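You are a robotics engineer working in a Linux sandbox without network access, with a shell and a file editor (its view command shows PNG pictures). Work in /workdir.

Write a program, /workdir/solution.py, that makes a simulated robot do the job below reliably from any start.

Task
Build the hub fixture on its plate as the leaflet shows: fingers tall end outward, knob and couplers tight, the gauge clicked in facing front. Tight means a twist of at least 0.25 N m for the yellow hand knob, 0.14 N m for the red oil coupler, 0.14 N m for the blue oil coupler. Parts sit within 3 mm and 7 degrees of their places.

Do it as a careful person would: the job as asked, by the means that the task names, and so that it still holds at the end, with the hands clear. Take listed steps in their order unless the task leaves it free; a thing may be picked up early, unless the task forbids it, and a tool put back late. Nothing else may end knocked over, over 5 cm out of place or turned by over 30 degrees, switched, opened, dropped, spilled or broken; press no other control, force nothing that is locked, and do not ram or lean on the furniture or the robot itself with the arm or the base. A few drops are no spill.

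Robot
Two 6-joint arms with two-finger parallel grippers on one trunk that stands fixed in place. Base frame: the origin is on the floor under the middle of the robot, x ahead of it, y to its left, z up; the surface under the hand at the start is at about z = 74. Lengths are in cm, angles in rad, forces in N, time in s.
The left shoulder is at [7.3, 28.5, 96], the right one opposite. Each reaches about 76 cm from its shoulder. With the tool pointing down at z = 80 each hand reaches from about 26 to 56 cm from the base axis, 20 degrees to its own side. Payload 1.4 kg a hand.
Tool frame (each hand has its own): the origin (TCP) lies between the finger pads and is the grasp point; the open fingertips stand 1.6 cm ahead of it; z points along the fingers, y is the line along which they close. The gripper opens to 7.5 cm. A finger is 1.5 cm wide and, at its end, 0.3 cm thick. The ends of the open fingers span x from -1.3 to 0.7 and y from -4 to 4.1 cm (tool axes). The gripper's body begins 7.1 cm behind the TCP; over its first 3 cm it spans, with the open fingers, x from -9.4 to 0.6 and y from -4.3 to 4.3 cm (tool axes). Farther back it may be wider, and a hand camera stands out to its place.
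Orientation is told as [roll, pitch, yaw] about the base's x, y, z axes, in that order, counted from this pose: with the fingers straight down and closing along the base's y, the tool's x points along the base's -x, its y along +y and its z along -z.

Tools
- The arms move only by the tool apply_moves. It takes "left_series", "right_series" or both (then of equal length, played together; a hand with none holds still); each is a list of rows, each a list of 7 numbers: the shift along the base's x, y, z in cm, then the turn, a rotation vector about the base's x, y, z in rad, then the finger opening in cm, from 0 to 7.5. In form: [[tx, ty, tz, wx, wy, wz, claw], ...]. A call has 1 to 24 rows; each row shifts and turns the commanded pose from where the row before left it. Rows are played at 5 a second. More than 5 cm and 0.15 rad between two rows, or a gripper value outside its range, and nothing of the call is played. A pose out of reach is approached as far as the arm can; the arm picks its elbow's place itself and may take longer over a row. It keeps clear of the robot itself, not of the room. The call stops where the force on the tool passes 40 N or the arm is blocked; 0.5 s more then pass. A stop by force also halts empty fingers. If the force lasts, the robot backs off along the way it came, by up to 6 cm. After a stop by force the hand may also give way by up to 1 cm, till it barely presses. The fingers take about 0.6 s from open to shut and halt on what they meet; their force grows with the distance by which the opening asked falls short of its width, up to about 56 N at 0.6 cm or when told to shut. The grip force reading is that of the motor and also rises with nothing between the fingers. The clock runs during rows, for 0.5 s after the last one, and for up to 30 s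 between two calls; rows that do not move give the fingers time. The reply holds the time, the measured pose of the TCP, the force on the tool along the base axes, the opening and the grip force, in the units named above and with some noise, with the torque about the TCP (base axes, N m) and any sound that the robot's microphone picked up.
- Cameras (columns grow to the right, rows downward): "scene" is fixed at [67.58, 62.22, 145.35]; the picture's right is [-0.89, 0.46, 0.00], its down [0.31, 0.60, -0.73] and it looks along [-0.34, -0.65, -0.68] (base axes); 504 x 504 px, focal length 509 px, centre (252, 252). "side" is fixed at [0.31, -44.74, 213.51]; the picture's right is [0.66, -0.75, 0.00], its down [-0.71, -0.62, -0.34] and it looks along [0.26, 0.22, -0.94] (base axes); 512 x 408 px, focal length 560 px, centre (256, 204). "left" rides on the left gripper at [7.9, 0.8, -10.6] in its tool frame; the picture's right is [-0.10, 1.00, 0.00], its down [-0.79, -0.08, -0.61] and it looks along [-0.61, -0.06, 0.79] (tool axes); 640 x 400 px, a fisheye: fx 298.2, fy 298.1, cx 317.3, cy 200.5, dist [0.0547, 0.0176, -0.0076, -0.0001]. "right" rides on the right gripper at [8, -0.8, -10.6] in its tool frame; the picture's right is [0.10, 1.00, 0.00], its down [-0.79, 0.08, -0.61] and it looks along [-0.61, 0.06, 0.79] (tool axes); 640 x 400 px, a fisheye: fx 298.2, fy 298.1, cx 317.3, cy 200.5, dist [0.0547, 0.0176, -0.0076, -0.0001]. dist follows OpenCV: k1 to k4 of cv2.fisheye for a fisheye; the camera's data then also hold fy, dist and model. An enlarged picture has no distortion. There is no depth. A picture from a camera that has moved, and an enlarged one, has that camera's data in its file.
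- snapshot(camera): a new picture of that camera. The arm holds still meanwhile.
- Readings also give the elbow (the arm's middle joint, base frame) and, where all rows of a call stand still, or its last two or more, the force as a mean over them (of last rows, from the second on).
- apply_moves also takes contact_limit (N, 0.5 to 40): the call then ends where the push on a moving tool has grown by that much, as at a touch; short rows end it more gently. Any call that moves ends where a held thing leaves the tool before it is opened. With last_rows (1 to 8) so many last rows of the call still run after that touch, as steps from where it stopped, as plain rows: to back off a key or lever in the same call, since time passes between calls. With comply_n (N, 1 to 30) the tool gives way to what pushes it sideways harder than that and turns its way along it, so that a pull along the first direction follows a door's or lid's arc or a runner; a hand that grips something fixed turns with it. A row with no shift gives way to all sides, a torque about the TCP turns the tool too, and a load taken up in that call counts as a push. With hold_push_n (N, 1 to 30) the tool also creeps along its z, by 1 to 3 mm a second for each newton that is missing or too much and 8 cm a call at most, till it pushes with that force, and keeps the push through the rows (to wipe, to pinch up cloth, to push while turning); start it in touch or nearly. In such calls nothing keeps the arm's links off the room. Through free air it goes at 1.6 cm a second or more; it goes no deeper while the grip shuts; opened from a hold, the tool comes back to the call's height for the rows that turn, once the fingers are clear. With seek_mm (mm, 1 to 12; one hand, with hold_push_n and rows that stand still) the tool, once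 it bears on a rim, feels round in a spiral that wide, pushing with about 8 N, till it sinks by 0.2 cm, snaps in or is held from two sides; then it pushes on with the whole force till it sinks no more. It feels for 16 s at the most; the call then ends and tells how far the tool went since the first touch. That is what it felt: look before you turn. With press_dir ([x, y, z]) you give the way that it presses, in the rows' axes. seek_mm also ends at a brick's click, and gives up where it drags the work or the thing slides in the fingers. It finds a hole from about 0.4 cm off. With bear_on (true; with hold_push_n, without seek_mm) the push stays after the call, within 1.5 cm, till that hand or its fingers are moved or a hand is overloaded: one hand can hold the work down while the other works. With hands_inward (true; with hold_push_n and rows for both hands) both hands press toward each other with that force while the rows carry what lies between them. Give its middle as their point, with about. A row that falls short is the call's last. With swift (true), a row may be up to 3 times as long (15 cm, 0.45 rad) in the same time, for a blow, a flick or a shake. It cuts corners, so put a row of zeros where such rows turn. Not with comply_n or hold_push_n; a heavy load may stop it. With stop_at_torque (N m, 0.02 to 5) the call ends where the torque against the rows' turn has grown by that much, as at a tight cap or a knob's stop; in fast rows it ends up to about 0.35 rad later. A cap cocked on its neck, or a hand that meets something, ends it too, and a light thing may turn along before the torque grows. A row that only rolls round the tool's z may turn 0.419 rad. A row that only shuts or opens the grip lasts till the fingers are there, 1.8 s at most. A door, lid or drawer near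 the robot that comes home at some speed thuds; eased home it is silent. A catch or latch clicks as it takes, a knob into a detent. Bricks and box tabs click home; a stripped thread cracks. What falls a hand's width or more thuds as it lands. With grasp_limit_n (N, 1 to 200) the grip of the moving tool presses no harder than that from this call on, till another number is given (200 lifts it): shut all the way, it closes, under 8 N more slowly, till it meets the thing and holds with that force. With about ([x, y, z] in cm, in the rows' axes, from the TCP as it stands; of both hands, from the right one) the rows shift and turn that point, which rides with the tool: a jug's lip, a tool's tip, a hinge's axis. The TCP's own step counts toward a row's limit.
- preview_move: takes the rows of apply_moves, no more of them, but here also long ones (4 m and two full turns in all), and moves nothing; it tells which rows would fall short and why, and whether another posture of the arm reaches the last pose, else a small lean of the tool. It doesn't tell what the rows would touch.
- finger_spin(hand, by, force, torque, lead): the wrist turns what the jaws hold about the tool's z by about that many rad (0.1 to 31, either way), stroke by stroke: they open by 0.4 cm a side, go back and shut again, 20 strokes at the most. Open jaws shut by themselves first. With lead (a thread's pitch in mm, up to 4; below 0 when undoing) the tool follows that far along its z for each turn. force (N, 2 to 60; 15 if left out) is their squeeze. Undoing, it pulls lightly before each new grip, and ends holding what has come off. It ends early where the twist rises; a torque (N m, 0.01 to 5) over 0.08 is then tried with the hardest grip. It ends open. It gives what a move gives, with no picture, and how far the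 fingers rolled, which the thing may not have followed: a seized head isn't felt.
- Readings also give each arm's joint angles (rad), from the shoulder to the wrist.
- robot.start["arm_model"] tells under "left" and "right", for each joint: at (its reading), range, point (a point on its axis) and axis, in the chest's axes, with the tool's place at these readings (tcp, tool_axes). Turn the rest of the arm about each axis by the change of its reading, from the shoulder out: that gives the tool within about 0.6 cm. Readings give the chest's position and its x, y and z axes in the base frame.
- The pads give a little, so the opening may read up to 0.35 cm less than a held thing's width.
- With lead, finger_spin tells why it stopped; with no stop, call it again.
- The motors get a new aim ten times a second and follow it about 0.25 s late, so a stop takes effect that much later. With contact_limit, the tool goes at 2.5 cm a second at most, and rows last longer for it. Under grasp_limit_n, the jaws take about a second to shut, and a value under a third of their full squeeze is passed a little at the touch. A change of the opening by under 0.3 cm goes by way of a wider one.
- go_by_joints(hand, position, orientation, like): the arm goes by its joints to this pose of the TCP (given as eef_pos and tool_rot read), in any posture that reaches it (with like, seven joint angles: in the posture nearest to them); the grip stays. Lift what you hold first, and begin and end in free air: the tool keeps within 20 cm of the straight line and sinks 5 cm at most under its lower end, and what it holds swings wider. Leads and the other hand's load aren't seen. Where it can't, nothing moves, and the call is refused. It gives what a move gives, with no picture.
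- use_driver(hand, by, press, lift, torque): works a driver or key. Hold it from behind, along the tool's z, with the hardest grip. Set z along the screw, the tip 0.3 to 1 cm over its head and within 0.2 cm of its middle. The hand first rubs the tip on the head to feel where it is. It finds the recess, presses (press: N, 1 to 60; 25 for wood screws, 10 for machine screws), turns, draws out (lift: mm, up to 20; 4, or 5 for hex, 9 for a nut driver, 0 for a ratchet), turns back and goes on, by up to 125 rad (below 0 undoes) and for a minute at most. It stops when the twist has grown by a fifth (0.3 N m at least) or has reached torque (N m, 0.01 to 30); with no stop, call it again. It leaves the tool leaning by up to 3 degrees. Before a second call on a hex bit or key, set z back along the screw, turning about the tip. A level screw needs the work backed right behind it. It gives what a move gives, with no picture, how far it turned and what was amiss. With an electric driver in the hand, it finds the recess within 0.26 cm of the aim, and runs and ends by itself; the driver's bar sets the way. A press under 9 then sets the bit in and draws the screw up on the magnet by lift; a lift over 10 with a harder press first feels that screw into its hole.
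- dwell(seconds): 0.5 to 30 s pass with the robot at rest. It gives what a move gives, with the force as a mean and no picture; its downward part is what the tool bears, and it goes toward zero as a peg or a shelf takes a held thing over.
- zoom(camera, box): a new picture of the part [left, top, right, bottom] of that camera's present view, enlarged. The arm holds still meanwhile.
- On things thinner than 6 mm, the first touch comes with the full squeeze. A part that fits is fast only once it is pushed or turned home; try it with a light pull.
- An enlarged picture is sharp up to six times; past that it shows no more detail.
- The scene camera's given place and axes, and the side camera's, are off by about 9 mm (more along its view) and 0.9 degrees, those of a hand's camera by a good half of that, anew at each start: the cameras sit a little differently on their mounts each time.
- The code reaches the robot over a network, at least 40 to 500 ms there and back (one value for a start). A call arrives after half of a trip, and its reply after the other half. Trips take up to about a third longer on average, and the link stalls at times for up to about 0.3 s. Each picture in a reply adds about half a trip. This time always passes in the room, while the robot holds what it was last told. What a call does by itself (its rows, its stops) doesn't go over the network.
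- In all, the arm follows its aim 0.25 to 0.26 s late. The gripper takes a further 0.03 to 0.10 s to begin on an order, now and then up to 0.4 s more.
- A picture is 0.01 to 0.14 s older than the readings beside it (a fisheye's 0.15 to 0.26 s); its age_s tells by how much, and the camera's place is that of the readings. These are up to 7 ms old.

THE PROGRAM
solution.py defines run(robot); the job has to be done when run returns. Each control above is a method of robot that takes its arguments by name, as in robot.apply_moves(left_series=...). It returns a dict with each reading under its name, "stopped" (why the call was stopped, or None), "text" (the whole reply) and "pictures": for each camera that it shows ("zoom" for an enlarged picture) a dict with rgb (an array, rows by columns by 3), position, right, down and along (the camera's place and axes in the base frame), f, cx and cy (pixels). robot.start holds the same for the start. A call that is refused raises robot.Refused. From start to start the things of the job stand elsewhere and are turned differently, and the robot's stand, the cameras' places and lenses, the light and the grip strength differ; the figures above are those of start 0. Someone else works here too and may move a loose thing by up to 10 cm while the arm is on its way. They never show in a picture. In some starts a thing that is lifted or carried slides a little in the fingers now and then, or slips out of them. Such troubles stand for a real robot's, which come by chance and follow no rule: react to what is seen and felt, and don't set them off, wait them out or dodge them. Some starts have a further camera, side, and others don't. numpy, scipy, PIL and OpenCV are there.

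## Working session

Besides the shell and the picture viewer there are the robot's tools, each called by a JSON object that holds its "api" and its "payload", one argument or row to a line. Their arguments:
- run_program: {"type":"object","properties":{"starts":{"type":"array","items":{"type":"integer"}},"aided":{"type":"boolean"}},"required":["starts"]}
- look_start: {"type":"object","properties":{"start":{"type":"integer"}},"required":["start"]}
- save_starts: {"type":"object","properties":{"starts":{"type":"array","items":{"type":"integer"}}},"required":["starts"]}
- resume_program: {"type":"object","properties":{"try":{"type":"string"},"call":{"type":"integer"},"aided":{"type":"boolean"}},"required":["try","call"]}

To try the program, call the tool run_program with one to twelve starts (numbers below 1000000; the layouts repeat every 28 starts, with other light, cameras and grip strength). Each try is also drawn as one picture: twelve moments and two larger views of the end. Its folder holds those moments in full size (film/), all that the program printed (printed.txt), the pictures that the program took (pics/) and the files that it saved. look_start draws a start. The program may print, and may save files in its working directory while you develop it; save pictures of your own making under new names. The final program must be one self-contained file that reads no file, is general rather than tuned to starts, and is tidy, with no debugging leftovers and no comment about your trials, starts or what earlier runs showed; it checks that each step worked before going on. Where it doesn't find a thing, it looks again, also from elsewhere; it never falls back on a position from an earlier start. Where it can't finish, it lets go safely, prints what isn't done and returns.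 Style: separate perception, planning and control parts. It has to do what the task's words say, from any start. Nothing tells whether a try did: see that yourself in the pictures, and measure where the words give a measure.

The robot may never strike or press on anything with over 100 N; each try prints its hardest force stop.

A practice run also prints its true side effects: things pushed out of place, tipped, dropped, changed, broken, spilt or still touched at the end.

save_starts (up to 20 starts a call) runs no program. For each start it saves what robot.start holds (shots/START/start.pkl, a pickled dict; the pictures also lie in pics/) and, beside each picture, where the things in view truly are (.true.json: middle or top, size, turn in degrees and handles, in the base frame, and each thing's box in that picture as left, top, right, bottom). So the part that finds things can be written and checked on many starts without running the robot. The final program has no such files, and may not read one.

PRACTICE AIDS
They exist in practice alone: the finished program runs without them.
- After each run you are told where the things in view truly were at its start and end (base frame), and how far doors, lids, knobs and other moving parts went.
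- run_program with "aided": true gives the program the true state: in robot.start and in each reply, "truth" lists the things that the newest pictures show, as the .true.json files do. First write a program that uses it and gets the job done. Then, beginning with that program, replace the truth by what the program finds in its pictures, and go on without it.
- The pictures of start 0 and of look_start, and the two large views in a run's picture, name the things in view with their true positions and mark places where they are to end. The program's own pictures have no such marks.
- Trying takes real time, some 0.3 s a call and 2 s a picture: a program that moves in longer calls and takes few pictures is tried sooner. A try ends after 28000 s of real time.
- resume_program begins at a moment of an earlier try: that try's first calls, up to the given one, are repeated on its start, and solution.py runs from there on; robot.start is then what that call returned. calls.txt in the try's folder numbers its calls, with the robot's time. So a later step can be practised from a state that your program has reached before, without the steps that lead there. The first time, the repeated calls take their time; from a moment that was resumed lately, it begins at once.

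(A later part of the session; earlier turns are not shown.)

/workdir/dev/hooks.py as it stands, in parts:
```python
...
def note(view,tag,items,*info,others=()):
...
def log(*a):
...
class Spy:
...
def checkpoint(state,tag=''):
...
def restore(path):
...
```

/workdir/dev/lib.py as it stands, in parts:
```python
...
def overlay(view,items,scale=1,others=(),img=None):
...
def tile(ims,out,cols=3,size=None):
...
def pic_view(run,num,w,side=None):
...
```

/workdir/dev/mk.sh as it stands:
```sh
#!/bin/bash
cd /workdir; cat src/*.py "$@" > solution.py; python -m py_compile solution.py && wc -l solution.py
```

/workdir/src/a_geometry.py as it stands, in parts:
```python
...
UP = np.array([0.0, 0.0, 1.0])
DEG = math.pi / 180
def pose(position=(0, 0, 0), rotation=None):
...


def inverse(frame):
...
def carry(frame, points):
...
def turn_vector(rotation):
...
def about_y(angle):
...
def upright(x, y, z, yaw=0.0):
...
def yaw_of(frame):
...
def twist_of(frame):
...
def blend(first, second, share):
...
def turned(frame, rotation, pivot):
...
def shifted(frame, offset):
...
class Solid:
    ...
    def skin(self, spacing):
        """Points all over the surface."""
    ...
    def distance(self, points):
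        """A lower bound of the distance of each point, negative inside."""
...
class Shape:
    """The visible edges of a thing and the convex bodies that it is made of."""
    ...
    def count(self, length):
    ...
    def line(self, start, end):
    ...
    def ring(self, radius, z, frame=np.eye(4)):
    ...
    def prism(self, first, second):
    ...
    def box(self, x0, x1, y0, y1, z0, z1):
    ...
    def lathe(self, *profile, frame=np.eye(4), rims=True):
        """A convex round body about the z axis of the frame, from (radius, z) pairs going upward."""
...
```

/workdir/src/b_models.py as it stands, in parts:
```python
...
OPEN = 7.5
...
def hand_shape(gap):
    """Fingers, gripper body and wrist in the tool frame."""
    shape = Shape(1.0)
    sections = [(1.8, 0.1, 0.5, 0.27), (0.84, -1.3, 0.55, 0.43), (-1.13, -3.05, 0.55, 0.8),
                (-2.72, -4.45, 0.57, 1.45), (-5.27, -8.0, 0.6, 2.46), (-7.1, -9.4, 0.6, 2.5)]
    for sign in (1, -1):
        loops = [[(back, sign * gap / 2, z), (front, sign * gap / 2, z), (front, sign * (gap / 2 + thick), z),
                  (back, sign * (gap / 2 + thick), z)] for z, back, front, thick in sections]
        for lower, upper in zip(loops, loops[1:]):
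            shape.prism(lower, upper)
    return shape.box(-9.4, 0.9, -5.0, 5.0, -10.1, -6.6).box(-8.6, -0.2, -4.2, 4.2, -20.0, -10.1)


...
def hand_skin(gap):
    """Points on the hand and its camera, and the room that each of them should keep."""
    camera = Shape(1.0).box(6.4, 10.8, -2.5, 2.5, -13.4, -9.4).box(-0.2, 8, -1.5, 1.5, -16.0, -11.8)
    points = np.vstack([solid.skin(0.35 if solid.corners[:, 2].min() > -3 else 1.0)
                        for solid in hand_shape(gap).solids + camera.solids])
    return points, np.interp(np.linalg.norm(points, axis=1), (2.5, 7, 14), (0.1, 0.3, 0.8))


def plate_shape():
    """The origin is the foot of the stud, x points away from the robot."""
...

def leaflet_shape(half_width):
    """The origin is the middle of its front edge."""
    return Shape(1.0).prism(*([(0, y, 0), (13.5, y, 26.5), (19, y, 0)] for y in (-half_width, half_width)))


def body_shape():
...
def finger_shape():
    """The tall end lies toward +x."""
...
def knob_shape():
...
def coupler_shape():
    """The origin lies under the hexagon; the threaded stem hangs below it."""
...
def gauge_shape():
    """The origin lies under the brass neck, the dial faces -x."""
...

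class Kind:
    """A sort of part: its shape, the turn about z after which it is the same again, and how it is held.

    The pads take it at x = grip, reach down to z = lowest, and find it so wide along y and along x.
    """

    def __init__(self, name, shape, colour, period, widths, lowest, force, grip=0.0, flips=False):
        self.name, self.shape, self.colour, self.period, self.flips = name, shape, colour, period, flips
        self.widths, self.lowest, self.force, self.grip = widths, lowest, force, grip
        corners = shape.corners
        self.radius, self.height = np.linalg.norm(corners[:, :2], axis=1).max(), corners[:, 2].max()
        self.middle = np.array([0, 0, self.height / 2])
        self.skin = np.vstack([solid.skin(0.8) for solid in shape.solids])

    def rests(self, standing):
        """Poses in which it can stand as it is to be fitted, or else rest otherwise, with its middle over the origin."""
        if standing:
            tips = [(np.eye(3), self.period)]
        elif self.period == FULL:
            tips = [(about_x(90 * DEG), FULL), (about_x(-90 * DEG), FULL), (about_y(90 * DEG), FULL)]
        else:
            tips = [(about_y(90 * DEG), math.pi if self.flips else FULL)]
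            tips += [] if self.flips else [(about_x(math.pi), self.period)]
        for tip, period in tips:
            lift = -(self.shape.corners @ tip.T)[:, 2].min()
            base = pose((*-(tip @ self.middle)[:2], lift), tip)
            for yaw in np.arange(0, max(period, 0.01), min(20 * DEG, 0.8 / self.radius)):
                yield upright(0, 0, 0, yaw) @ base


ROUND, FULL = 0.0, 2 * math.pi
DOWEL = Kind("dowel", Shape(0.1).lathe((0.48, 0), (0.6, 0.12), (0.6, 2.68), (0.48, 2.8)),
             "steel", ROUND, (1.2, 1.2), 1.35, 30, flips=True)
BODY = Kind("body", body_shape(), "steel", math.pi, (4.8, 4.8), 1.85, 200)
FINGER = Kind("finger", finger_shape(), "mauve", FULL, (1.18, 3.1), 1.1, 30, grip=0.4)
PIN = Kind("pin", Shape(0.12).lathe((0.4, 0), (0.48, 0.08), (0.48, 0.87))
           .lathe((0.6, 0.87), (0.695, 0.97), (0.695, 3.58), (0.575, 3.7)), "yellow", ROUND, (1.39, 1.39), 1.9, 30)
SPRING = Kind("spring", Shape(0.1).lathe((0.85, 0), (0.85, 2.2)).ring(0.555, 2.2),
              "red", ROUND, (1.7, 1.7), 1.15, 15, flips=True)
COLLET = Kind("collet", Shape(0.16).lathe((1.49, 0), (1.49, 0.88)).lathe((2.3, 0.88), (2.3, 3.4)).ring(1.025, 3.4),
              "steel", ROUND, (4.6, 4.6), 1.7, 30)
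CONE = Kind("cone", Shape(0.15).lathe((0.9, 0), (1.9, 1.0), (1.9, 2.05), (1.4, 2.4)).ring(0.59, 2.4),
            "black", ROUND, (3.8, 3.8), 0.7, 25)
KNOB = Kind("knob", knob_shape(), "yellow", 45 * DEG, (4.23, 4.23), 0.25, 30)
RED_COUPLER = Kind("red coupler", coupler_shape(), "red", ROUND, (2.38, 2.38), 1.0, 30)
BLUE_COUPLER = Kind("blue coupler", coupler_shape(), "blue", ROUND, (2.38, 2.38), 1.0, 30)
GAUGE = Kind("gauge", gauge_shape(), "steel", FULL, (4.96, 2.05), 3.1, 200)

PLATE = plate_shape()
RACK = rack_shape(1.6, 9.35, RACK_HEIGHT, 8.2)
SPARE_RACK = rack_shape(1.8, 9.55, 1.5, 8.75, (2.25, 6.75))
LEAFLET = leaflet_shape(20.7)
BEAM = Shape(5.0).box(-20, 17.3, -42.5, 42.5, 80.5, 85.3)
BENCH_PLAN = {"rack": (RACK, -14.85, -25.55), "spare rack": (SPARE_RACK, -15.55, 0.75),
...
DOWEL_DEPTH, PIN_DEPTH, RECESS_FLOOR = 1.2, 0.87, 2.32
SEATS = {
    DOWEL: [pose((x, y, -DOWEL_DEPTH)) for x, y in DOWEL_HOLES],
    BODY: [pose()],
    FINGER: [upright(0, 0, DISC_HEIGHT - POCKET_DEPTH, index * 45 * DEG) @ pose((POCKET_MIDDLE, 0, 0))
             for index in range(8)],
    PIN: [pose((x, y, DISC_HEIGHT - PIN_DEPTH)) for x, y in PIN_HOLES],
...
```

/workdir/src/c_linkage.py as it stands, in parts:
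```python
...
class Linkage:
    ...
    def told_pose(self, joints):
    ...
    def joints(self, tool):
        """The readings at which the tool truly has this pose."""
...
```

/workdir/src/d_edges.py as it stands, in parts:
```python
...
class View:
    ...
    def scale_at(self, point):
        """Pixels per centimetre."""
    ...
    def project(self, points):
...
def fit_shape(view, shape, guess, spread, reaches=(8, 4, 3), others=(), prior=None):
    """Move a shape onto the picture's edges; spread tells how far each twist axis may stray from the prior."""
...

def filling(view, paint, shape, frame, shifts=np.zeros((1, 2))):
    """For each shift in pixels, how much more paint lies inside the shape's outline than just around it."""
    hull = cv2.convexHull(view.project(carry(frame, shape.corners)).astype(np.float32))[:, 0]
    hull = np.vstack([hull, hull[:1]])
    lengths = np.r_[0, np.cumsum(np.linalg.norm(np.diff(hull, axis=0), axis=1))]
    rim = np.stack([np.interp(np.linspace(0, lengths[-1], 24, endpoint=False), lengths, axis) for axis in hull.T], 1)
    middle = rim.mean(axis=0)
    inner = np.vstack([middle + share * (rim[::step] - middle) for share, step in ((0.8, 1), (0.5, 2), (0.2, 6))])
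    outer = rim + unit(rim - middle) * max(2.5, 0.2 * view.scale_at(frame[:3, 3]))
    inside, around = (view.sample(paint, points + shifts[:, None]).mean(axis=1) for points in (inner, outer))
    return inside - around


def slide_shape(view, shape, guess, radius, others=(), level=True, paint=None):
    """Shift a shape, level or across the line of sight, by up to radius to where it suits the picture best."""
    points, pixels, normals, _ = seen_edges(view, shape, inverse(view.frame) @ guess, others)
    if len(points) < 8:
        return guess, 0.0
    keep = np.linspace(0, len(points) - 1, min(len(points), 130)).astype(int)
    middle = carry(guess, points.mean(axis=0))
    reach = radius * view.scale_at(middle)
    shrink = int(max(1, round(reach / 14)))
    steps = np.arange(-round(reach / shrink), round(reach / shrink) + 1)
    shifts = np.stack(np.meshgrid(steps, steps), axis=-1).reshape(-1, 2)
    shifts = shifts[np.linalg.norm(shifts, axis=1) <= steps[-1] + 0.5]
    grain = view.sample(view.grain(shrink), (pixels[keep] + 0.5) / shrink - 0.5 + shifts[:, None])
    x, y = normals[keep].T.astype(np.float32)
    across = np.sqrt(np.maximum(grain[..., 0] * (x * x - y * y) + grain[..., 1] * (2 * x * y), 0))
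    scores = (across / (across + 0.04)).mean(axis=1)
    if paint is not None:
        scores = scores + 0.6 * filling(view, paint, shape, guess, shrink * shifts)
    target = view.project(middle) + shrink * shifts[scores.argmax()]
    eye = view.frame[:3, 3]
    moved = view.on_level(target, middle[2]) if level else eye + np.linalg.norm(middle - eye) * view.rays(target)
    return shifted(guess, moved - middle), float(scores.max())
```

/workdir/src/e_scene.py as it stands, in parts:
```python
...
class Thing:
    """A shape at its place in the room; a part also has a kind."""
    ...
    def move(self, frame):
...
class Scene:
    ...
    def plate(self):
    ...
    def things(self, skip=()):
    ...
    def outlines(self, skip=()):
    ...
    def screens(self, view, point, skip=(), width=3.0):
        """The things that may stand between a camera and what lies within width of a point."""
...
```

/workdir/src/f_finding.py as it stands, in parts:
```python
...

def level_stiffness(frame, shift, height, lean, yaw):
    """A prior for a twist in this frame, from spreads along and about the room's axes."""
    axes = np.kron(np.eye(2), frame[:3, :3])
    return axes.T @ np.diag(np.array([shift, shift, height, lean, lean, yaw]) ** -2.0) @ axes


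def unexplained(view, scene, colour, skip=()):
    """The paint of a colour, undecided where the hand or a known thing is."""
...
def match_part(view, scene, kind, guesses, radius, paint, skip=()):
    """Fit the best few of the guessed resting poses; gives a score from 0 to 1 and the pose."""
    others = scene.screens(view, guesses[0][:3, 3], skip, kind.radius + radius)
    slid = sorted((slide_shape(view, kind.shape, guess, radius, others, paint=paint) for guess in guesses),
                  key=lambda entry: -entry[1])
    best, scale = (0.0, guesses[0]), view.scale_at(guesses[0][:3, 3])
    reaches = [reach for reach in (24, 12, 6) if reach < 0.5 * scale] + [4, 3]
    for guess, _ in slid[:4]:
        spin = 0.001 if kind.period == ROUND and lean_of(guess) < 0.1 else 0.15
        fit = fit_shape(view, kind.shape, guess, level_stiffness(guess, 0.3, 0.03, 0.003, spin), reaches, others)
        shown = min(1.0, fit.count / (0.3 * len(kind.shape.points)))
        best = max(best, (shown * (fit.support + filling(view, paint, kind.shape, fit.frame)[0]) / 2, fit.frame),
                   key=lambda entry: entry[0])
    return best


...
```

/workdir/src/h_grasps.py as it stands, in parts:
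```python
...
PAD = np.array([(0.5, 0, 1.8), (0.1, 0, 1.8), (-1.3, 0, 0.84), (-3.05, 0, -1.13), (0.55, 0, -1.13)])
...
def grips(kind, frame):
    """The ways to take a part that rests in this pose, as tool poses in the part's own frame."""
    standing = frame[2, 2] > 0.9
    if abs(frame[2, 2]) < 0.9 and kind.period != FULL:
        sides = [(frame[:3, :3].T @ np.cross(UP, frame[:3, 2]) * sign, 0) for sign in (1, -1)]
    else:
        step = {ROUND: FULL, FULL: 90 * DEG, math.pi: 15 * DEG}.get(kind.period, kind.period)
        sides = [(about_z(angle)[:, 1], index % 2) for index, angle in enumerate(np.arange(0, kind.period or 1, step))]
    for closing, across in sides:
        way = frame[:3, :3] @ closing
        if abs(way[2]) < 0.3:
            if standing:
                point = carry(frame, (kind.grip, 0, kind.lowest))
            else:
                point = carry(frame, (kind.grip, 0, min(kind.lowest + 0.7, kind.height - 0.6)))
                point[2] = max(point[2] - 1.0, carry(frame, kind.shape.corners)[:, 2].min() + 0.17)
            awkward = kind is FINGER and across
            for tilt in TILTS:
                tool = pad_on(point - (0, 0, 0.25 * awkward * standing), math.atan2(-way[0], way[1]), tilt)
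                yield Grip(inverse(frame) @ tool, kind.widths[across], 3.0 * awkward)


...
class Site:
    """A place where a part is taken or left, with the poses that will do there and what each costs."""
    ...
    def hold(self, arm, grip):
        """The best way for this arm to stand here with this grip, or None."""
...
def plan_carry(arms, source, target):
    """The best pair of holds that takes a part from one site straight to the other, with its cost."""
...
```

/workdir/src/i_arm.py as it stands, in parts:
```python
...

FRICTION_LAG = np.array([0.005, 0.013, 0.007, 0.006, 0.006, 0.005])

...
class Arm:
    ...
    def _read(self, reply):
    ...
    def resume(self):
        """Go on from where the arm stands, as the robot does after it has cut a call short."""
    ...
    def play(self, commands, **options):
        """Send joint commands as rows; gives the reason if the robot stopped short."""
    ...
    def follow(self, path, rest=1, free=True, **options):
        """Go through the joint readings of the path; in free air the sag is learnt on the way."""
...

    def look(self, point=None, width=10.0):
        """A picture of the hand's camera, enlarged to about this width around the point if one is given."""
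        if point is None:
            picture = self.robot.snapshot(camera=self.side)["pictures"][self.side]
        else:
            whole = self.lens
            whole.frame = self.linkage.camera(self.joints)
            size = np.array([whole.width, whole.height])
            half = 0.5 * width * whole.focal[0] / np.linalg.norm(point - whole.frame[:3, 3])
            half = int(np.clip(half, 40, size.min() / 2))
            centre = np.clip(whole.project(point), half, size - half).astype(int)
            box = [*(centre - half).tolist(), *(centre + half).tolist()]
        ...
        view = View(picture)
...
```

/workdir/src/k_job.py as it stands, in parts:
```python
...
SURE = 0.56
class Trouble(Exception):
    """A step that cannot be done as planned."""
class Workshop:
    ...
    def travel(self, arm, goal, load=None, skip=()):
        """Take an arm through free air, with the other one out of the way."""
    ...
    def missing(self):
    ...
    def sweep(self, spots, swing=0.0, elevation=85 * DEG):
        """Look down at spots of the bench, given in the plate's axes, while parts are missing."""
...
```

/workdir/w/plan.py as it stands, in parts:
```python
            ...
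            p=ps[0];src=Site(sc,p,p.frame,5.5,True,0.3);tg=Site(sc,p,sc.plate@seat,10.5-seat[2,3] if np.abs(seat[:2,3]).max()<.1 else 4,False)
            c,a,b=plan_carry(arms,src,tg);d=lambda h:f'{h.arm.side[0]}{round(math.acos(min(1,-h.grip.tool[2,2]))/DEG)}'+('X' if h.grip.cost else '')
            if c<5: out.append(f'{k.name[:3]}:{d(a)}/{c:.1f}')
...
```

```bash
cd /workdir; cat > w/t1.py <<'EOF'
exec(open('dev/lib.py').read())
w=restore('runs/016_start0/state_88.pkl');ims=[]
for n in (71,75,81,88):
    v=pic_view('016_start0',n,w);im=overlay(v,[(t.shape,t.frame) for t in w.scene.things() if t.shape is not BEAM]);ims.append(im)
tile(ims,'w/a.png',2)
w=restore('runs/016_start0/state_104.pkl');ims=[]
cam=Shape(0.5).box(6.4, 10.8, -2.5, 2.5, -13.4, -9.4).box(-0.2, 8, -1.5, 1.5, -16.0, -11.8)
for v,T,g in w.V:
    v.screens=[];ims.append(overlay(v,[(hand_shape(round(g,1)),T),(cam,T)]))
tile(ims,'w/b.png',3)
EOF
OMP_NUM_THREADS=1 python w/t1.py
```

```text
(no output)
```

View /workdir/w/a.png

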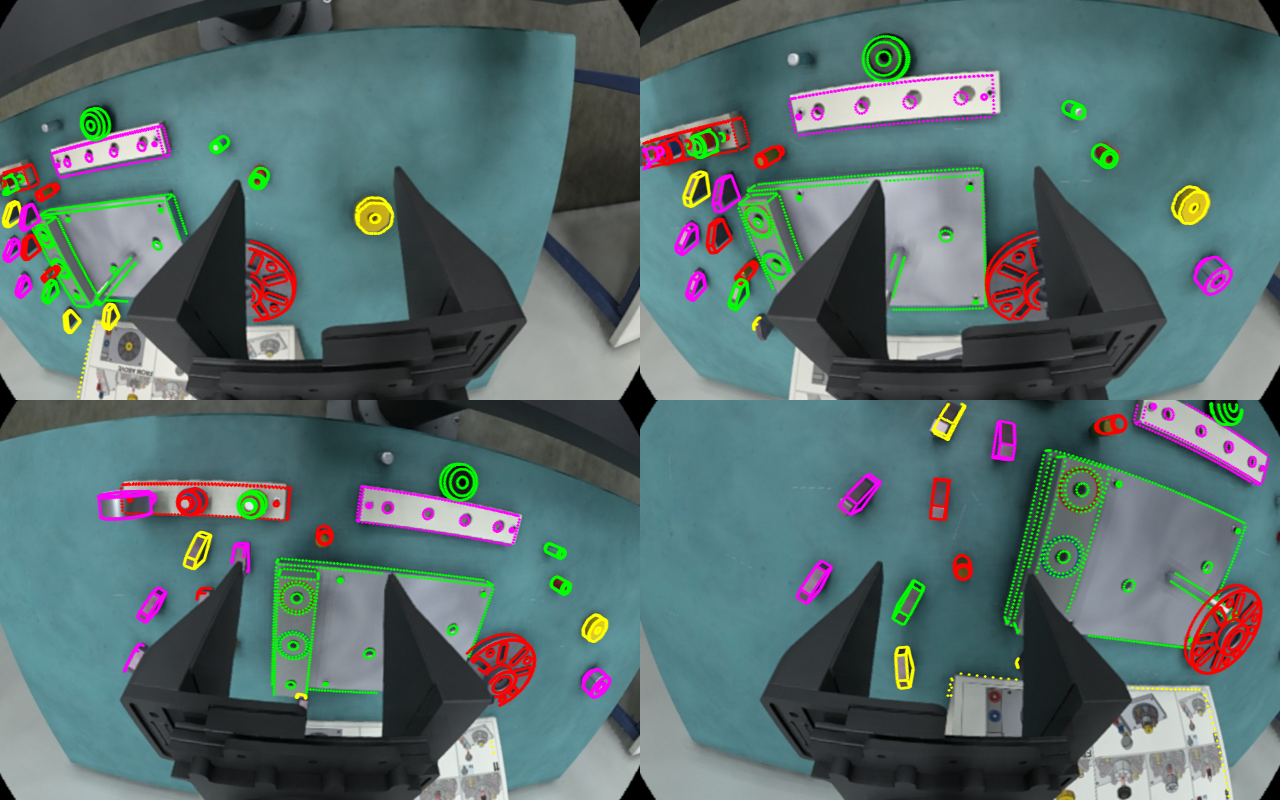

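View /workdir/w/b.png

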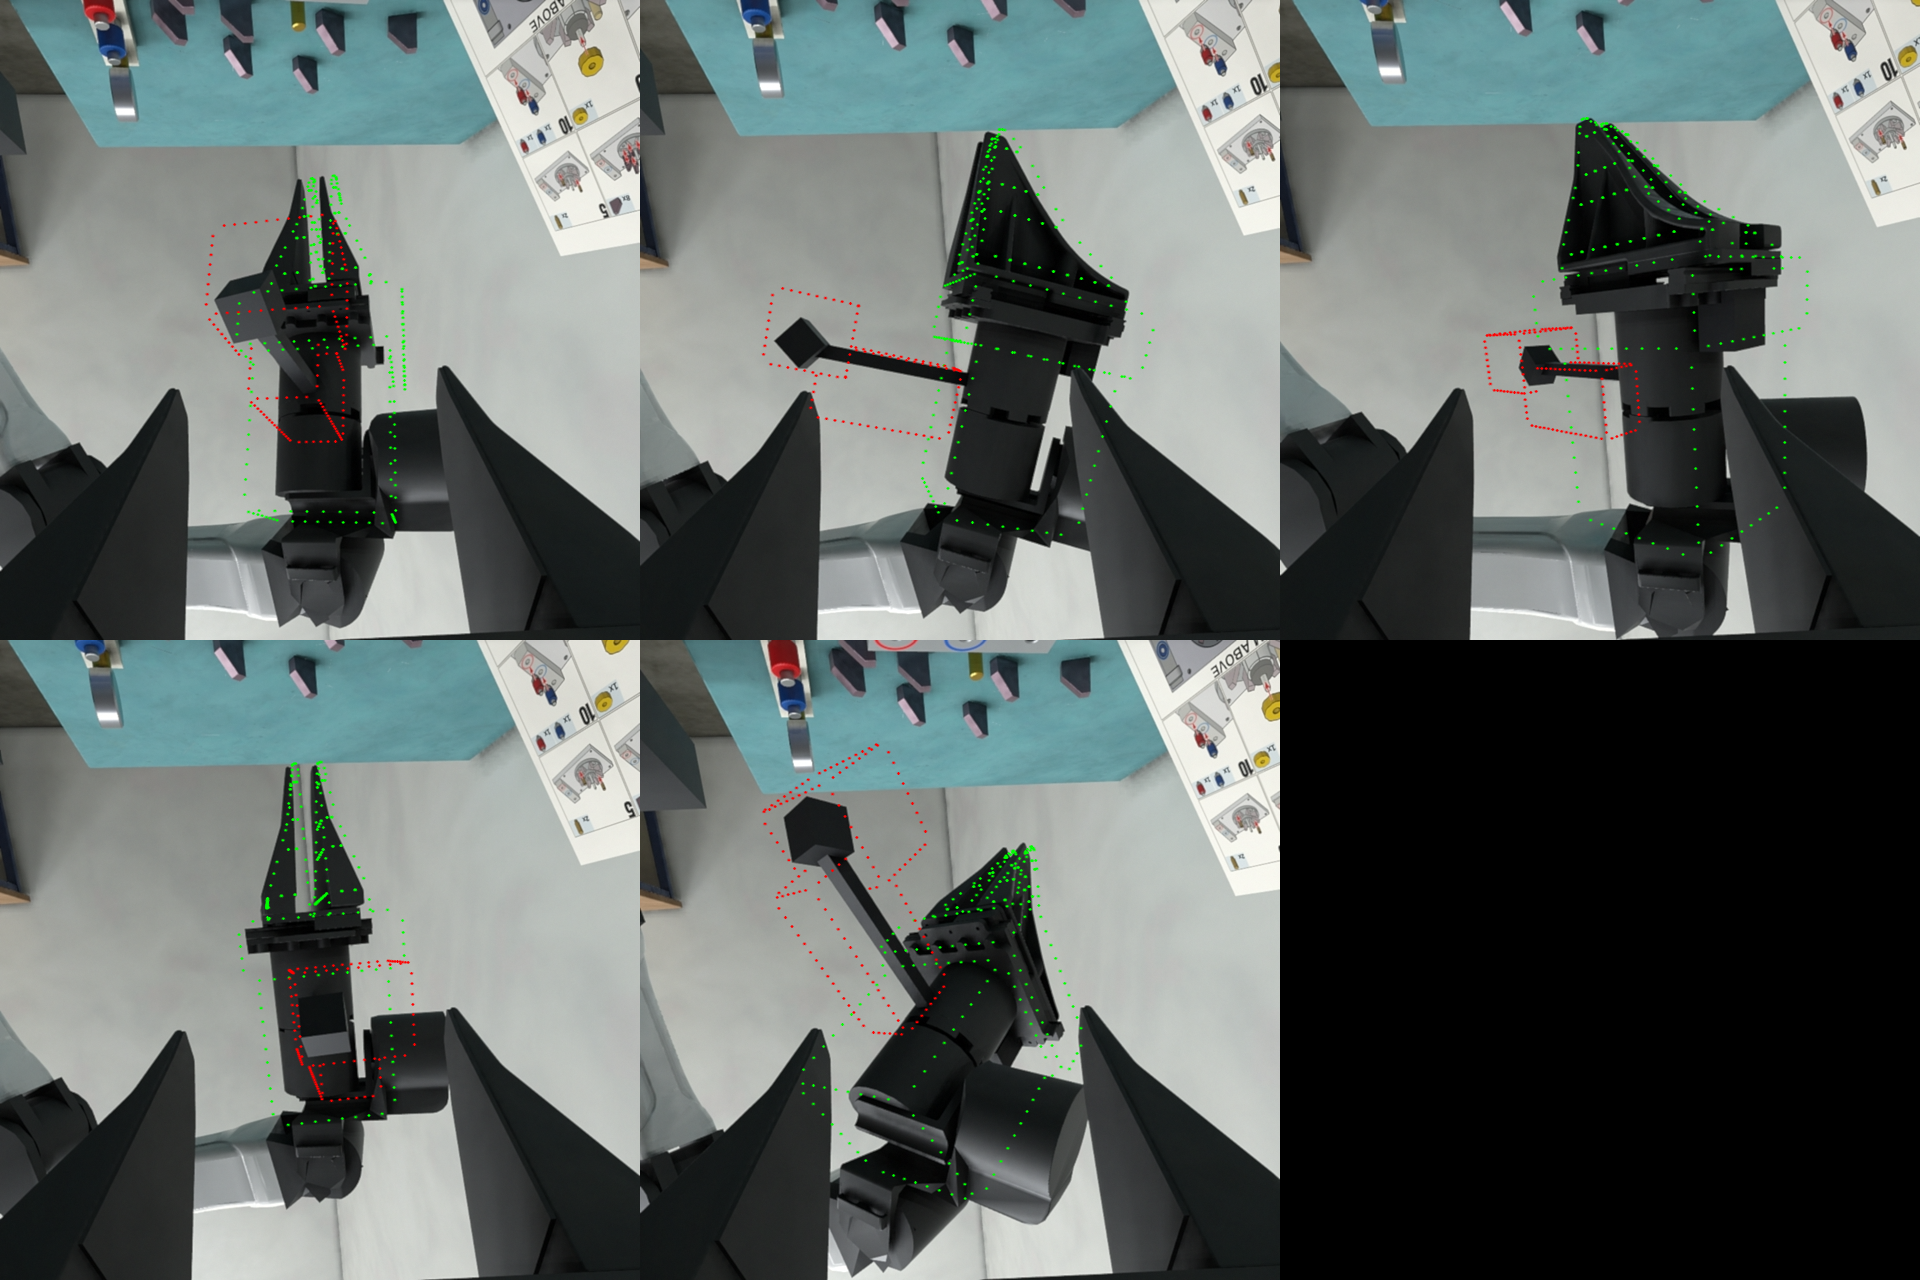

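```bash
cd /workdir; python - <<'EOF'
import re
def sub(f,a,b,n=1):
    s=open(f).read();assert s.count(a)>=1,(f,a);open(f,'w').write(s.replace(a,b) if n==0 else s.replace(a,b,n))
open('dev/ed.py','w').write('''def sub(f,a,b,n=1):
    import glob
    f=glob.glob('/workdir/src/'+f+'_*.py')[0] if len(f)==1 else f
    s=open(f).read();assert s.count(a)>=1,(f,a);assert n==0 or s.count(a)==1,('many',f,a);open(f,'w').write(s.replace(a,b))
def cut(f,a,b,new):
    import glob
    f=glob.glob('/workdir/src/'+f+'_*.py')[0] if len(f)==1 else f
    s=open(f).read();assert s.count(a)==1,(f,a,s.count(a));i=s.index(a);j=s.index(b,i+len(a)) if b else len(s);open(f,'w').write(s[:i]+new+s[j:])
''')
exec(open('dev/ed.py').read())
sub('b','''    return shape.box(-9.4, 0.9, -5.0, 5.0, -10.1, -6.6).box(-8.6, -0.2, -4.2, 4.2, -20.0, -10.1)''',
'''    shape.box(-9.4, 0.6, -4.3, 4.3, -8.7, -6.9).box(-9.0, -4.4, -3.5, 3.5, -11.3, -8.7)
    return shape.lathe((3.0, -19.0), (3.0, -8.7), frame=pose((-4.4, 0, 0)))''')
sub('b','''Shape(1.0).box(6.4, 10.8, -2.5, 2.5, -13.4, -9.4).box(-0.2, 8, -1.5, 1.5, -16.0, -11.8)''','''Shape(1.0).box(7.0, 10.2, -2.0, 2.0, -13.0, -9.8).box(-1.5, 7.5, -1.3, 1.3, -12.4, -11.2)''')
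sub('b','''    return Shape(1.0).prism(*([(0, y, 0), (13.5, y, 26.5), (19, y, 0)] for y in (-half_width, half_width)))''',
'''    return bar_shape([(0, 0), (13.5, 26.5), (19, 0)], half_width)''')
sub('b','''def leaflet_shape(half_width):''','''def bar_shape(section, half_length):
    """A long bar along y, in pieces that stay convex in a fisheye's picture."""
    shape, cuts = Shape(5.0), np.linspace(-half_length, half_length, math.ceil(half_length / 7) + 1)
    for ends in zip(cuts, cuts[1:]):
        shape.prism(*([(x, y, z) for x, z in section] for y in ends))
    return shape


def leaflet_shape(half_width):''')
sub('b','''BEAM = Shape(5.0).box(-20, 17.3, -42.5, 42.5, 80.5, 85.3)''','''BEAM = bar_shape([(-20, 80.5), (17.3, 80.5), (17.3, 85.3), (-20, 85.3)], 42.5)''')
cut('b','class Kind:','    def rests(','''class Kind:
    """A sort of part: its shape, the turn about z after which it is the same again, and how it is held.

    The pads find it so wide along y and along x. Each purchase, the best first, tells at which x they take it
    and down to which z they reach.
    """

    def __init__(self, name, shape, colour, period, widths, purchases, force, flips=False, mirrors=False):
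        self.name, self.shape, self.colour, self.period = name, shape, colour, period
        self.widths, self.purchases, self.force, self.flips, self.mirrors = widths, purchases, force, flips, mirrors
        corners = shape.corners
        self.radius, self.height = np.linalg.norm(corners[:, :2], axis=1).max(), corners[:, 2].max()
        self.middle = np.array([0, 0, self.height / 2])
        self.skin = np.vstack([solid.skin(0.8) for solid in shape.solids])

    def coloured(self, frame):
        """The corners of what shows the part's own colour; polished sides mirror the table instead."""
        corners = carry(frame, self.shape.corners)
        return corners[corners[:, 2] > corners[:, 2].mean()] if self.mirrors else corners

''')
cut('b','ROUND, FULL = ','PLATE = plate_shape()','''ROUND, FULL = 0.0, 2 * math.pi
DOWEL = Kind("dowel", Shape(0.1).lathe((0.48, 0), (0.6, 0.12), (0.6, 2.68), (0.48, 2.8)),
             "steel", ROUND, (1.2, 1.2), [(0, 1.45)], 30, flips=True, mirrors=True)
BODY = Kind("body", body_shape(), "steel", math.pi, (4.8, 4.8), [(0, 1.85)], 200)
FINGER = Kind("finger", finger_shape(), "mauve", FULL, (1.18, 3.1), [(0.4, 1.1), (0.9, 2.0)], 30)
PIN = Kind("pin", Shape(0.12).lathe((0.4, 0), (0.48, 0.08), (0.48, 0.87))
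           .lathe((0.6, 0.87), (0.695, 0.97), (0.695, 3.58), (0.575, 3.7)),
           "yellow", ROUND, (1.39, 1.39), [(0, 1.9), (0, 2.6)], 30)
SPRING = Kind("spring", Shape(0.1).lathe((0.85, 0), (0.85, 2.2)).ring(0.555, 2.2),
              "red", ROUND, (1.7, 1.7), [(0, 1.15)], 15, flips=True)
COLLET = Kind("collet", Shape(0.16).lathe((1.49, 0), (1.49, 0.88)).lathe((2.3, 0.88), (2.3, 3.4)).ring(1.025, 3.4),
              "steel", ROUND, (4.6, 4.6), [(0, 1.7)], 30)
CONE = Kind("cone", Shape(0.15).lathe((0.9, 0), (1.9, 1.0), (1.9, 2.05), (1.4, 2.4)).ring(0.59, 2.4),
            "black", ROUND, (3.8, 3.8), [(0, 0.7)], 25)
KNOB = Kind("knob", knob_shape(), "yellow", 45 * DEG, (4.23, 4.23), [(0, 0.25)], 30)
RED_COUPLER = Kind("red coupler", coupler_shape(), "red", ROUND, (2.38, 2.38), [(0, 1.0)], 30)
BLUE_COUPLER = Kind("blue coupler", coupler_shape(), "blue", ROUND, (2.38, 2.38), [(0, 1.0)], 30)
GAUGE = Kind("gauge", gauge_shape(), "steel", FULL, (4.96, 2.05), [(0, 3.1)], 200)

''')
sub('d','''def filling(view, paint, shape, frame, shifts=np.zeros((1, 2))):
    """For each shift in pixels, how much more paint lies inside the shape's outline than just around it."""
    hull = cv2.convexHull(view.project(carry(frame, shape.corners)).astype(np.float32))[:, 0]''','''def filling(view, paint, corners, shifts=np.zeros((1, 2))):
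    """For each shift in pixels, how much more paint lies inside the corners' outline than just around it."""
    hull = cv2.convexHull(view.project(corners).astype(np.float32))[:, 0]''')
sub('d','view.scale_at(frame[:3, 3]))\n    inside','view.scale_at(corners[0]))\n    inside')
sub('d','''def slide_shape(view, shape, guess, radius, others=(), level=True, paint=None):''','''def slide_shape(view, shape, guess, radius, others=(), level=True, paint=None, coloured=None):''')
sub('d','filling(view, paint, shape, guess, shrink * shifts)','filling(view, paint, coloured, shrink * shifts)')
sub('f','''    slid = sorted((slide_shape(view, kind.shape, guess, radius, others, paint=paint) for guess in guesses),
                  key=lambda entry: -entry[1])''','''    slid = sorted((slide_shape(view, kind.shape, guess, radius, others, True, paint, kind.coloured(guess))
                   for guess in guesses), key=lambda entry: -entry[1])''')
sub('f','filling(view, paint, kind.shape, fit.frame)[0]','filling(view, paint, kind.coloured(fit.frame))[0]')
sub('h','''        if abs(way[2]) < 0.3:
            if standing:
                point = carry(frame, (kind.grip, 0, kind.lowest))
            else:
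                point = carry(frame, (kind.grip, 0, min(kind.lowest + 0.7, kind.height - 0.6)))
                point[2] = max(point[2] - 1.0, carry(frame, kind.shape.corners)[:, 2].min() + 0.17)
''','''        for rank, (x, z) in enumerate(kind.purchases if abs(way[2]) < 0.3 else ()):
            if standing:
                point = carry(frame, (x, 0, z))
            else:
                point = carry(frame, (x, 0, min(z + 0.7, kind.height - 0.6)))
                point[2] = max(point[2] - 1.0, carry(frame, kind.shape.corners)[:, 2].min() + 0.17)
''')
sub('h','3.0 * awkward)','3.0 * awkward + 0.7 * rank)')
sub('w/plan.py',"('X' if h.grip.cost else '')","('X' if h.grip.cost>2 else 'h' if h.grip.cost else '')")
EOF
OMP_NUM_THREADS=1 python w/plan.py 0,19,13 & OMP_NUM_THREADS=1 python w/plan.py 9,4,7; wait; python -c "
import pickle,numpy as np;p=pickle.load(open('w/plates.pkl','rb'));print({k:np.round(v[:2]).tolist() for k,v in p.items()})"
```

```text
9 [58. -9.] dow:r32/1.0 dow:r32/1.1 bod:R3.2 fin:r32/3.5 fin:r32/4.3 fin:r32X/5.2 fin:R2.1 fin:r10X/5.0 fin:R2.2 fin:r0/3.4 fin:R6.4 pin:l55h/5.4 pin:r24h/2.3 spr:r32/1.3 col:l48/2.2 con:r32/0.6 red:r8/0.2 blu:r24/0.7 gau:r32/0.8 39s
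4 [53.  3.] dow:r32/1.0 dow:r32/1.2 bod:l32/1.1 fin:r40h/4.3 fin:r40h/2.6 fin:R5.0 fin:r32X/4.7 fin:R1.1 fin:R2.0 fin:R3.6 fin:R2.1 pin:l32/1.9 pin:l16/1.2 spr:l24/0.9 col:l32/0.6 con:l24/0.6 red:r8/0.2 blu:r16/0.5 gau:r32/0.7 49s
7 [46. -2.] dow:l40/1.8 dow:l0/0.6 bod:l24/0.5 fin:r24/0.7 fin:r24/0.8 fin:r24/0.8 fin:r16/1.1 fin:R1.3 fin:R1.3 fin:r0/3.0 fin:r16/0.8 pin:l24h/1.4 pin:r8/1.1 spr:NONE col:l24/0.8 con:l24/0.5 red:r0/0.0 blu:r0/0.1 gau:r16/0.4 55s
0 [ 44. -13.] dow:r0/0.4 dow:r0/0.4 bod:r24/0.5 fin:r24/1.4 fin:r8/0.2 fin:r0/0.2 fin:r0/0.4 fin:r0X/4.3 fin:r0X/4.1 fin:r16/1.9 fin:r8/0.4 pin:r8/1.1 pin:r8/1.1 spr:r8/0.6 col:l32/0.7 con:r0/0.3 red:r0/0.0 blu:r0/0.2 gau:r0/0.2 31s
19 [58. -2.] dow:r32/1.0 dow:l32/1.0 bod:l40/1.5 fin:r40h/5.5 fin:r40h/5.3 fin:r40X/6.2 fin:r32X/4.8 fin:R3.2 fin:R1.5 fin:R3.9 fin:R7.8 pin:l48h/3.4 pin:l32h/1.5 spr:l48/3.2 col:r32/1.1 con:r32/1.0 red:r8/0.2 blu:r24/0.7 gau:r32/1.2 49s
13 [57.  8.] dow:r40/1.7 dow:l16/0.7 bod:l32/1.0 fin:R2.5 fin:R7.0 fin:R3.4 fin:R1.0 fin:R1.2 fin:R1.9 fin:R5.9 fin:R3.4 pin:l40/2.1 pin:NONE spr:l32/1.0 col:l32/0.7 con:l32/0.7 red:r16/0.4 blu:r32/0.9 gau:r40/1.9 65s
{0: [44.0, -13.0], 2: [47.0, -6.0], 4: [53.0, 3.0], 5: [53.0, 3.0], 7: [46.0, -2.0], 8: [53.0, -11.0], 9: [58.0, -9.0], 11: [54.0, -16.0], 13: [57.0, 8.0], 14: [49.0, -5.0], 15: [54.0, -16.0], 17: [43.0, -15.0], 18: [48.0, -3.0], 19: [58.0, -2.0], 20: [53.0, -17.0], 22: [43.0, -21.0], 24: [51.0, -5.0], 25: [53.0, -7.0], 26: [54.0, -21.0], 27: [53.0, -6.0]}
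```

```bash
cd /workdir; python - <<'EOF'
exec(open('dev/ed.py').read())
sub('i','''    def look(self, point=None, width=10.0):''','''    def glide(self, tool, step=2.0, **options):
        """Go to a pose of the tool in a straight line."""
        start = self.tool
        shift, swing = np.linalg.norm(twist_of(inverse(start) @ tool).reshape(2, 3), axis=1)
        count = max(1, math.ceil(max(shift / step, swing / 0.1)))
        return self.follow([self.linkage.joints(blend(start, tool, (index + 1) / count)) for index in range(count)],
                           **options)

    def settle(self, tool, tolerance, step=2.0, tries=3):
        """Go to a pose until the level miss of the fingertips is within the tolerance."""
        for _ in range(tries):
            self.glide(tool, step)
            miss = carry(self.tool, TIP) - carry(tool, TIP)
            log("  settle", miss, turn_vector(self.tool[:3, :3] @ tool[:3, :3].T) / DEG)  #D
            if np.linalg.norm(miss * (1, 1, 0.4)) < tolerance:
                break

    def grip(self, opening, force=200):
        self.opening = float(np.clip(opening, 0, OPEN))
        self.play([self.command] * 3, grasp_limit_n=force)

    def press(self, force, seek=None, rows=4):
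        """Push straight down; with seek, feel round within so many millimetres for a way in."""
        options = {"seek_mm": seek} if seek else {}
        down = self.linkage.told_pose(self.joints)[:3, :3] @ self.tool[:3, :3].T @ -UP
        self._read(self.robot.apply_moves(**{self.side + "_series": [[0] * 6 + [self.opening]] * rows},
                                          hold_push_n=force, press_dir=down.tolist(), **options))
        log("  press", self.reply["text"][:260].replace("\\n", " "))  #D
        self.resume()

    def look(self, point=None, width=10.0):''')
sub('i','FRICTION_LAG = ','TIP = np.array([0.0, 0.0, 1.2])\nFRICTION_LAG = ')
sub('f','''def level_stiffness(frame, shift, height, lean, yaw):
    """A prior for a twist in this frame, from spreads along and about the room's axes."""
    axes = np.kron(np.eye(2), frame[:3, :3])
    return axes.T @ np.diag(np.array([shift, shift, height, lean, lean, yaw]) ** -2.0) @ axes
''','''def stiffness_in(frame, spreads):
    """A prior for a twist in this frame, from spreads along and about the axes that the frame is given in."""
    axes = np.kron(np.eye(2), frame[:3, :3])
    return axes.T @ np.diag(np.array(spreads) ** -2.0) @ axes


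def level_stiffness(frame, shift, height, lean, yaw):
    return stiffness_in(frame, [shift, shift, height, lean, lean, yaw])


def reaches_for(view, point, distance):
    """How far in pixels to look for edges, round by round, when a shape may be off by the distance."""
    return [reach for reach in (48, 24, 12, 6) if reach < distance * view.scale_at(point)] + [4, 3]


def fit_held(view, kind, held, others=(), loose=False):
    """Fit a part between the pads, which keep it from shifting or turning across them."""
    tool = view.linkage.tool(view.joints)
    stiffness = stiffness_in(held, [0.15, 0.06, 0.12, 0.006, 0.05, 0.01])
    guesses = [tool @ held]
    for swing in (0, -0.15, 0.15, -0.3, 0.3) if loose else ():
        swung = tool @ turned(held, about_y(swing), TIP)
        guesses.append(slide_shape(view, kind.shape, swung, 1.0, others, level=False)[0])
    return max((fit_shape(view, kind.shape, guess, stiffness, reaches_for(view, guess[:3, 3], 0.3), others)
                for guess in guesses), key=lambda fit: fit.support)
''')
sub('f','''    best, scale = (0.0, guesses[0]), view.scale_at(guesses[0][:3, 3])
    reaches = [reach for reach in (24, 12, 6) if reach < 0.5 * scale] + [4, 3]
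''','''    best, reaches = (0.0, guesses[0]), reaches_for(view, guesses[0][:3, 3], 0.45)
''')
EOF
cat > src/l_handling.py <<'EOF'
HOVER = 5.5


def spun_like(seat, frame, period):
    """The seat, turned about its z by as many periods as bring it nearest to the frame."""
    yaw = yaw_of(inverse(seat) @ frame)
    return seat @ upright(0, 0, 0, period * round(yaw / period) if period else yaw)


class Handler(Workshop):
    """Taking parts up and putting them down."""

    def refind(self, arm, part, radius=0.8):
        """Look closely at a loose part and take over where it is now."""
        kind = part.kind
        view = arm.look(part.middle, max(7, 2.8 * kind.radius))
        paint = unexplained(view, self.scene, kind.colour, [part])
        guesses = [part.frame @ upright(0, 0, 0, yaw) for yaw in ((0, math.pi / 2) if kind is BODY else (0,))]
        score, frame = match_part(view, self.scene, kind, guesses, radius, paint, [part])
        note(view, "refind", [(kind.shape, frame)], score)  #D
        log("refind", kind.name, score, twist_of(inverse(part.frame) @ frame))  #D
        if score > SURE - 0.1:
            part.move(frame)
        return score > SURE - 0.1

    def take(self, part, hold):
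        arm, kind = hold.arm, part.kind
        grasp = inverse(part.frame) @ hold.frame @ hold.grip.tool
        arm.opening = hold.opening
        self.travel(arm, arm.linkage.joints(shifted(part.frame @ grasp, HOVER * UP)))
        planned = part.frame
        if not self.refind(arm, part):
            raise Trouble("part not found")
        tool = part.frame @ grasp
        arm.settle(shifted(tool, max(1.0, part.high[2] + 0.4 - carry(tool, PAD)[:, 2].min()) * UP), 0.15)
        arm.settle(tool, 0.15, step=1.0, tries=2)
        arm.grip(0, kind.force)
        log("gripped", kind.name, arm.gap, arm.reply[arm.side + "_finger_force"])  #D
        self.held = inverse(arm.tool) @ shifted(hold.frame @ inverse(planned) @ part.frame if False else
                                                part.frame @ inverse(planned) @ hold.frame, np.zeros(3))
        self.held[1, 3] = inverse(hold.grip.tool)[1, 3]
        arm.glide(shifted(arm.tool, HOVER * UP), 1.5, free=False)
        self.sight_held(arm, part, loose=True)

    def sight_held(self, arm, part, view=None, loose=False):
        kind = part.kind
        view = view or arm.look(carry(arm.tool @ self.held, kind.middle), max(6, 2.8 * kind.radius))
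        fit = fit_held(view, kind, self.held, self.scene.screens(view, carry(arm.tool, TIP), [part]), loose)
        held = inverse(view.linkage.tool(view.joints)) @ fit.frame
        note(view, "held", [(kind.shape, fit.frame)], fit.support, fit.count)  #D
        log("held", fit.support, fit.count, held[:3, 3] - self.held[:3, 3], turn_vector(held[:3, :3] @ self.held[:3, :3].T) / DEG, arm.gap)  #D
        if fit.support > 0.45:
            self.held = held
        part.move(arm.tool @ self.held)

    def sight_base(self, view, base, skip=()):
        """Where a thing that parts are fitted to appears in this picture."""
        others = [entry for entry in self.scene.outlines([base, *skip])]
        fit = fit_shape(view, base.shape, base.frame, level_stiffness(base.frame, 0.15, 0.1, 0.004, 0.006),
                        reaches_for(view, base.frame[:3, 3], 0.5), others)
        note(view, "base", [(base.shape, fit.frame)], fit.support, fit.count, others=others)  #D
        log("base", fit.support, fit.count, twist_of(inverse(base.frame) @ fit.frame))  #D
        return fit.frame if fit.support > 0.45 else base.frame

    def insert(self, part, hold, base, seat, depth):
        arm, kind = hold.arm, part.kind
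        seat = seat @ inverse(base.frame @ seat) @ hold.frame

        def aim(frame, height):
            return shifted(frame @ seat, height * UP) @ inverse(self.held)

        load = carry(self.held, kind.skin)
        self.travel(arm, arm.linkage.joints(aim(base.frame, depth + 1.5)), load, [part])
        frame = base.frame
        for height, width in ((1.5, 14), (0.3, 8)):
            arm.settle(aim(frame, depth + height), 0.08 if height < 1 else 0.3)
            part.move(arm.tool @ self.held)
            view = arm.look(carry(frame @ seat, (0, 0, depth + height)), max(width, 3 * kind.radius))
            self.sight_held(arm, part, view)
            frame = self.sight_base(view, base)
            log("offset", twist_of(inverse(frame @ seat) @ part.frame))  #D
        arm.settle(aim(frame, depth + 0.2), 0.05)
        log("before", twist_of(inverse(frame @ seat) @ arm.tool @ self.held))  #D
        arm.press(8, seek=4)
        log("after", twist_of(inverse(frame @ seat) @ arm.tool @ self.held))  #D
        part.move(arm.tool @ self.held)
        self.sight_held(arm, part)
        log("seen", twist_of(inverse(frame @ seat) @ part.frame))  #D
        arm.grip(hold.opening, kind.force)
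        arm.glide(shifted(arm.tool, (depth + 4) * UP), 1.0)
        part.move(base.frame @ seat)
        part.fitted = True
        view = arm.look(part.middle, max(10, 3 * kind.radius))
        frame = self.sight_base(view, base)
        fit = fit_shape(view, kind.shape, frame @ seat, level_stiffness(frame @ seat, 0.03, 0.5, 0.02, 0.02),
                        reaches_for(view, part.middle, 0.6), self.scene.outlines([part]))
        note(view, "seated", [(kind.shape, fit.frame)], fit.support, fit.count, others=self.scene.outlines([part]))  #D
        log("seated", fit.support, twist_of(inverse(frame @ seat) @ fit.frame))  #D


EOF
cat > dev/e8.py <<'EOF'
def run(robot):
    Spy.robot=robot;w=restore('/workdir/runs/016_start0/state_88.pkl');w.__class__=Handler;sc=w.scene
    sc.fixed['beam']=Thing(BEAM,np.eye(4));sc.fixed['leaflet']=Thing(LEAFLET,sc.fixed['leaflet'].frame)
    w.sweep([(-16,-14),(-16,8)]);log([k.name for k in w.missing()])
    for seat in SEATS[DOWEL]:
        p=[p for p in sc.parts if p.kind is DOWEL and not p.fitted][0]
        c,a,b=plan_carry(w.arms,Site(sc,p,p.frame,HOVER,True,0.3),Site(sc,p,sc.plate@seat,4,False));log('plan',c,a.arm.side,a.opening,a.grip.tool[2,2])
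        w.take(p,a);w.insert(p,b,sc.fixed['plate'],seat,DOWEL_DEPTH);checkpoint(w)
EOF
dev/mk.sh dev/hooks.py dev/e8.py
```

```text
1685 solution.py
```

{"api": "resume_program", "payload": {
  "try": "016_start0",
  "call": 88,
  "aided": true
}}

```text
start 0: the program crashed; ended at 171 s after 29 calls; force stops 0; side effects: none; picture: runs/017_start0/film.png
truly, at the start (base frame, cm): steel dowel middle [28.8, 6.6, 75.4], turned -17.0 degrees; brass stop pin middle [45.6, -33.4, 75.8], turned -6.0 degrees; steel dowel middle [22.0, -18.0, 75.4], turned -93.0 degrees; brass stop pin middle [30.8, -23.5, 75.8], turned 180.0 degrees; grey fixture body middle [48.6, 5.1, 75.6], turned -166.0 degrees; rest finger middle [34.0, -31.8, 75.7], turned 1.0 degrees; rest finger middle [33.2, -36.9, 75.7], turned -18.0 degrees; rest finger middle [39.8, -36.3, 75.7], turned 3.0 degrees; rest finger middle [40.5, -43.6, 75.7], turned -32.0 degrees; rest finger middle [55.4, -23.9, 75.7], turned -10.0 degrees; rest finger middle [50.1, -37.9, 75.7], turned -26.0 degrees; rest finger middle [58.2, -37.8, 75.7], turned 16.0 degrees; rest finger middle [49.3, -47.5, 75.7], turned -27.0 degrees; red spring middle [33.0, 10.3, 75.1], turned 8.0 degrees; slotted collet middle [50.1, 30.3, 75.7], turned 132.0 degrees; black spreader cone middle [23.1, -9.5, 75.2], turned -97.0 degrees
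truly, at the end (base frame, cm): steel dowel middle [45.2, -15.8, 77.4], turned -63.0 degrees; brass stop pin middle [45.6, -33.4, 75.8], turned -6.0 degrees; steel dowel middle [22.0, -18.0, 75.4], turned -93.0 degrees; brass stop pin middle [30.8, -23.5, 75.8], turned 180.0 degrees; grey fixture body middle [48.6, 5.1, 75.6], turned -166.0 degrees; rest finger middle [34.0, -31.8, 75.7], turned 1.0 degrees; rest finger middle [33.2, -36.9, 75.7], turned -18.0 degrees; rest finger middle [39.8, -36.3, 75.7], turned 3.0 degrees; rest finger middle [40.5, -43.6, 75.7], turned -32.0 degrees; rest finger middle [55.4, -23.9, 75.7], turned -10.0 degrees; rest finger middle [50.1, -37.9, 75.7], turned -26.0 degrees; rest finger middle [58.2, -37.8, 75.7], turned 16.0 degrees; rest finger middle [49.3, -47.5, 75.7], turned -27.0 degrees; red spring middle [33.0, 10.3, 75.1], turned 8.0 degrees; slotted collet middle [50.1, 30.3, 75.7], turned 132.0 degrees; black spreader cone middle [23.1, -9.5, 75.2], turned -97.0 degrees
travel short right None [ 0.01  0.05  0.03 -0.07 -0.    0.01] [0.61 0.02 2.43 0.62 1.54 0.31]
Traceback (most recent call last):
  File "solution.py", line 1685, in run
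    w.take(p,a);w.insert(p,b,sc.fixed['plate'],seat,DOWEL_DEPTH);checkpoint(w)
    ~~~~~~^^^^^
  File "solution.py", line 1570, in take
    raise Trouble("part not found")
<run_path>.Trouble: part not found
```

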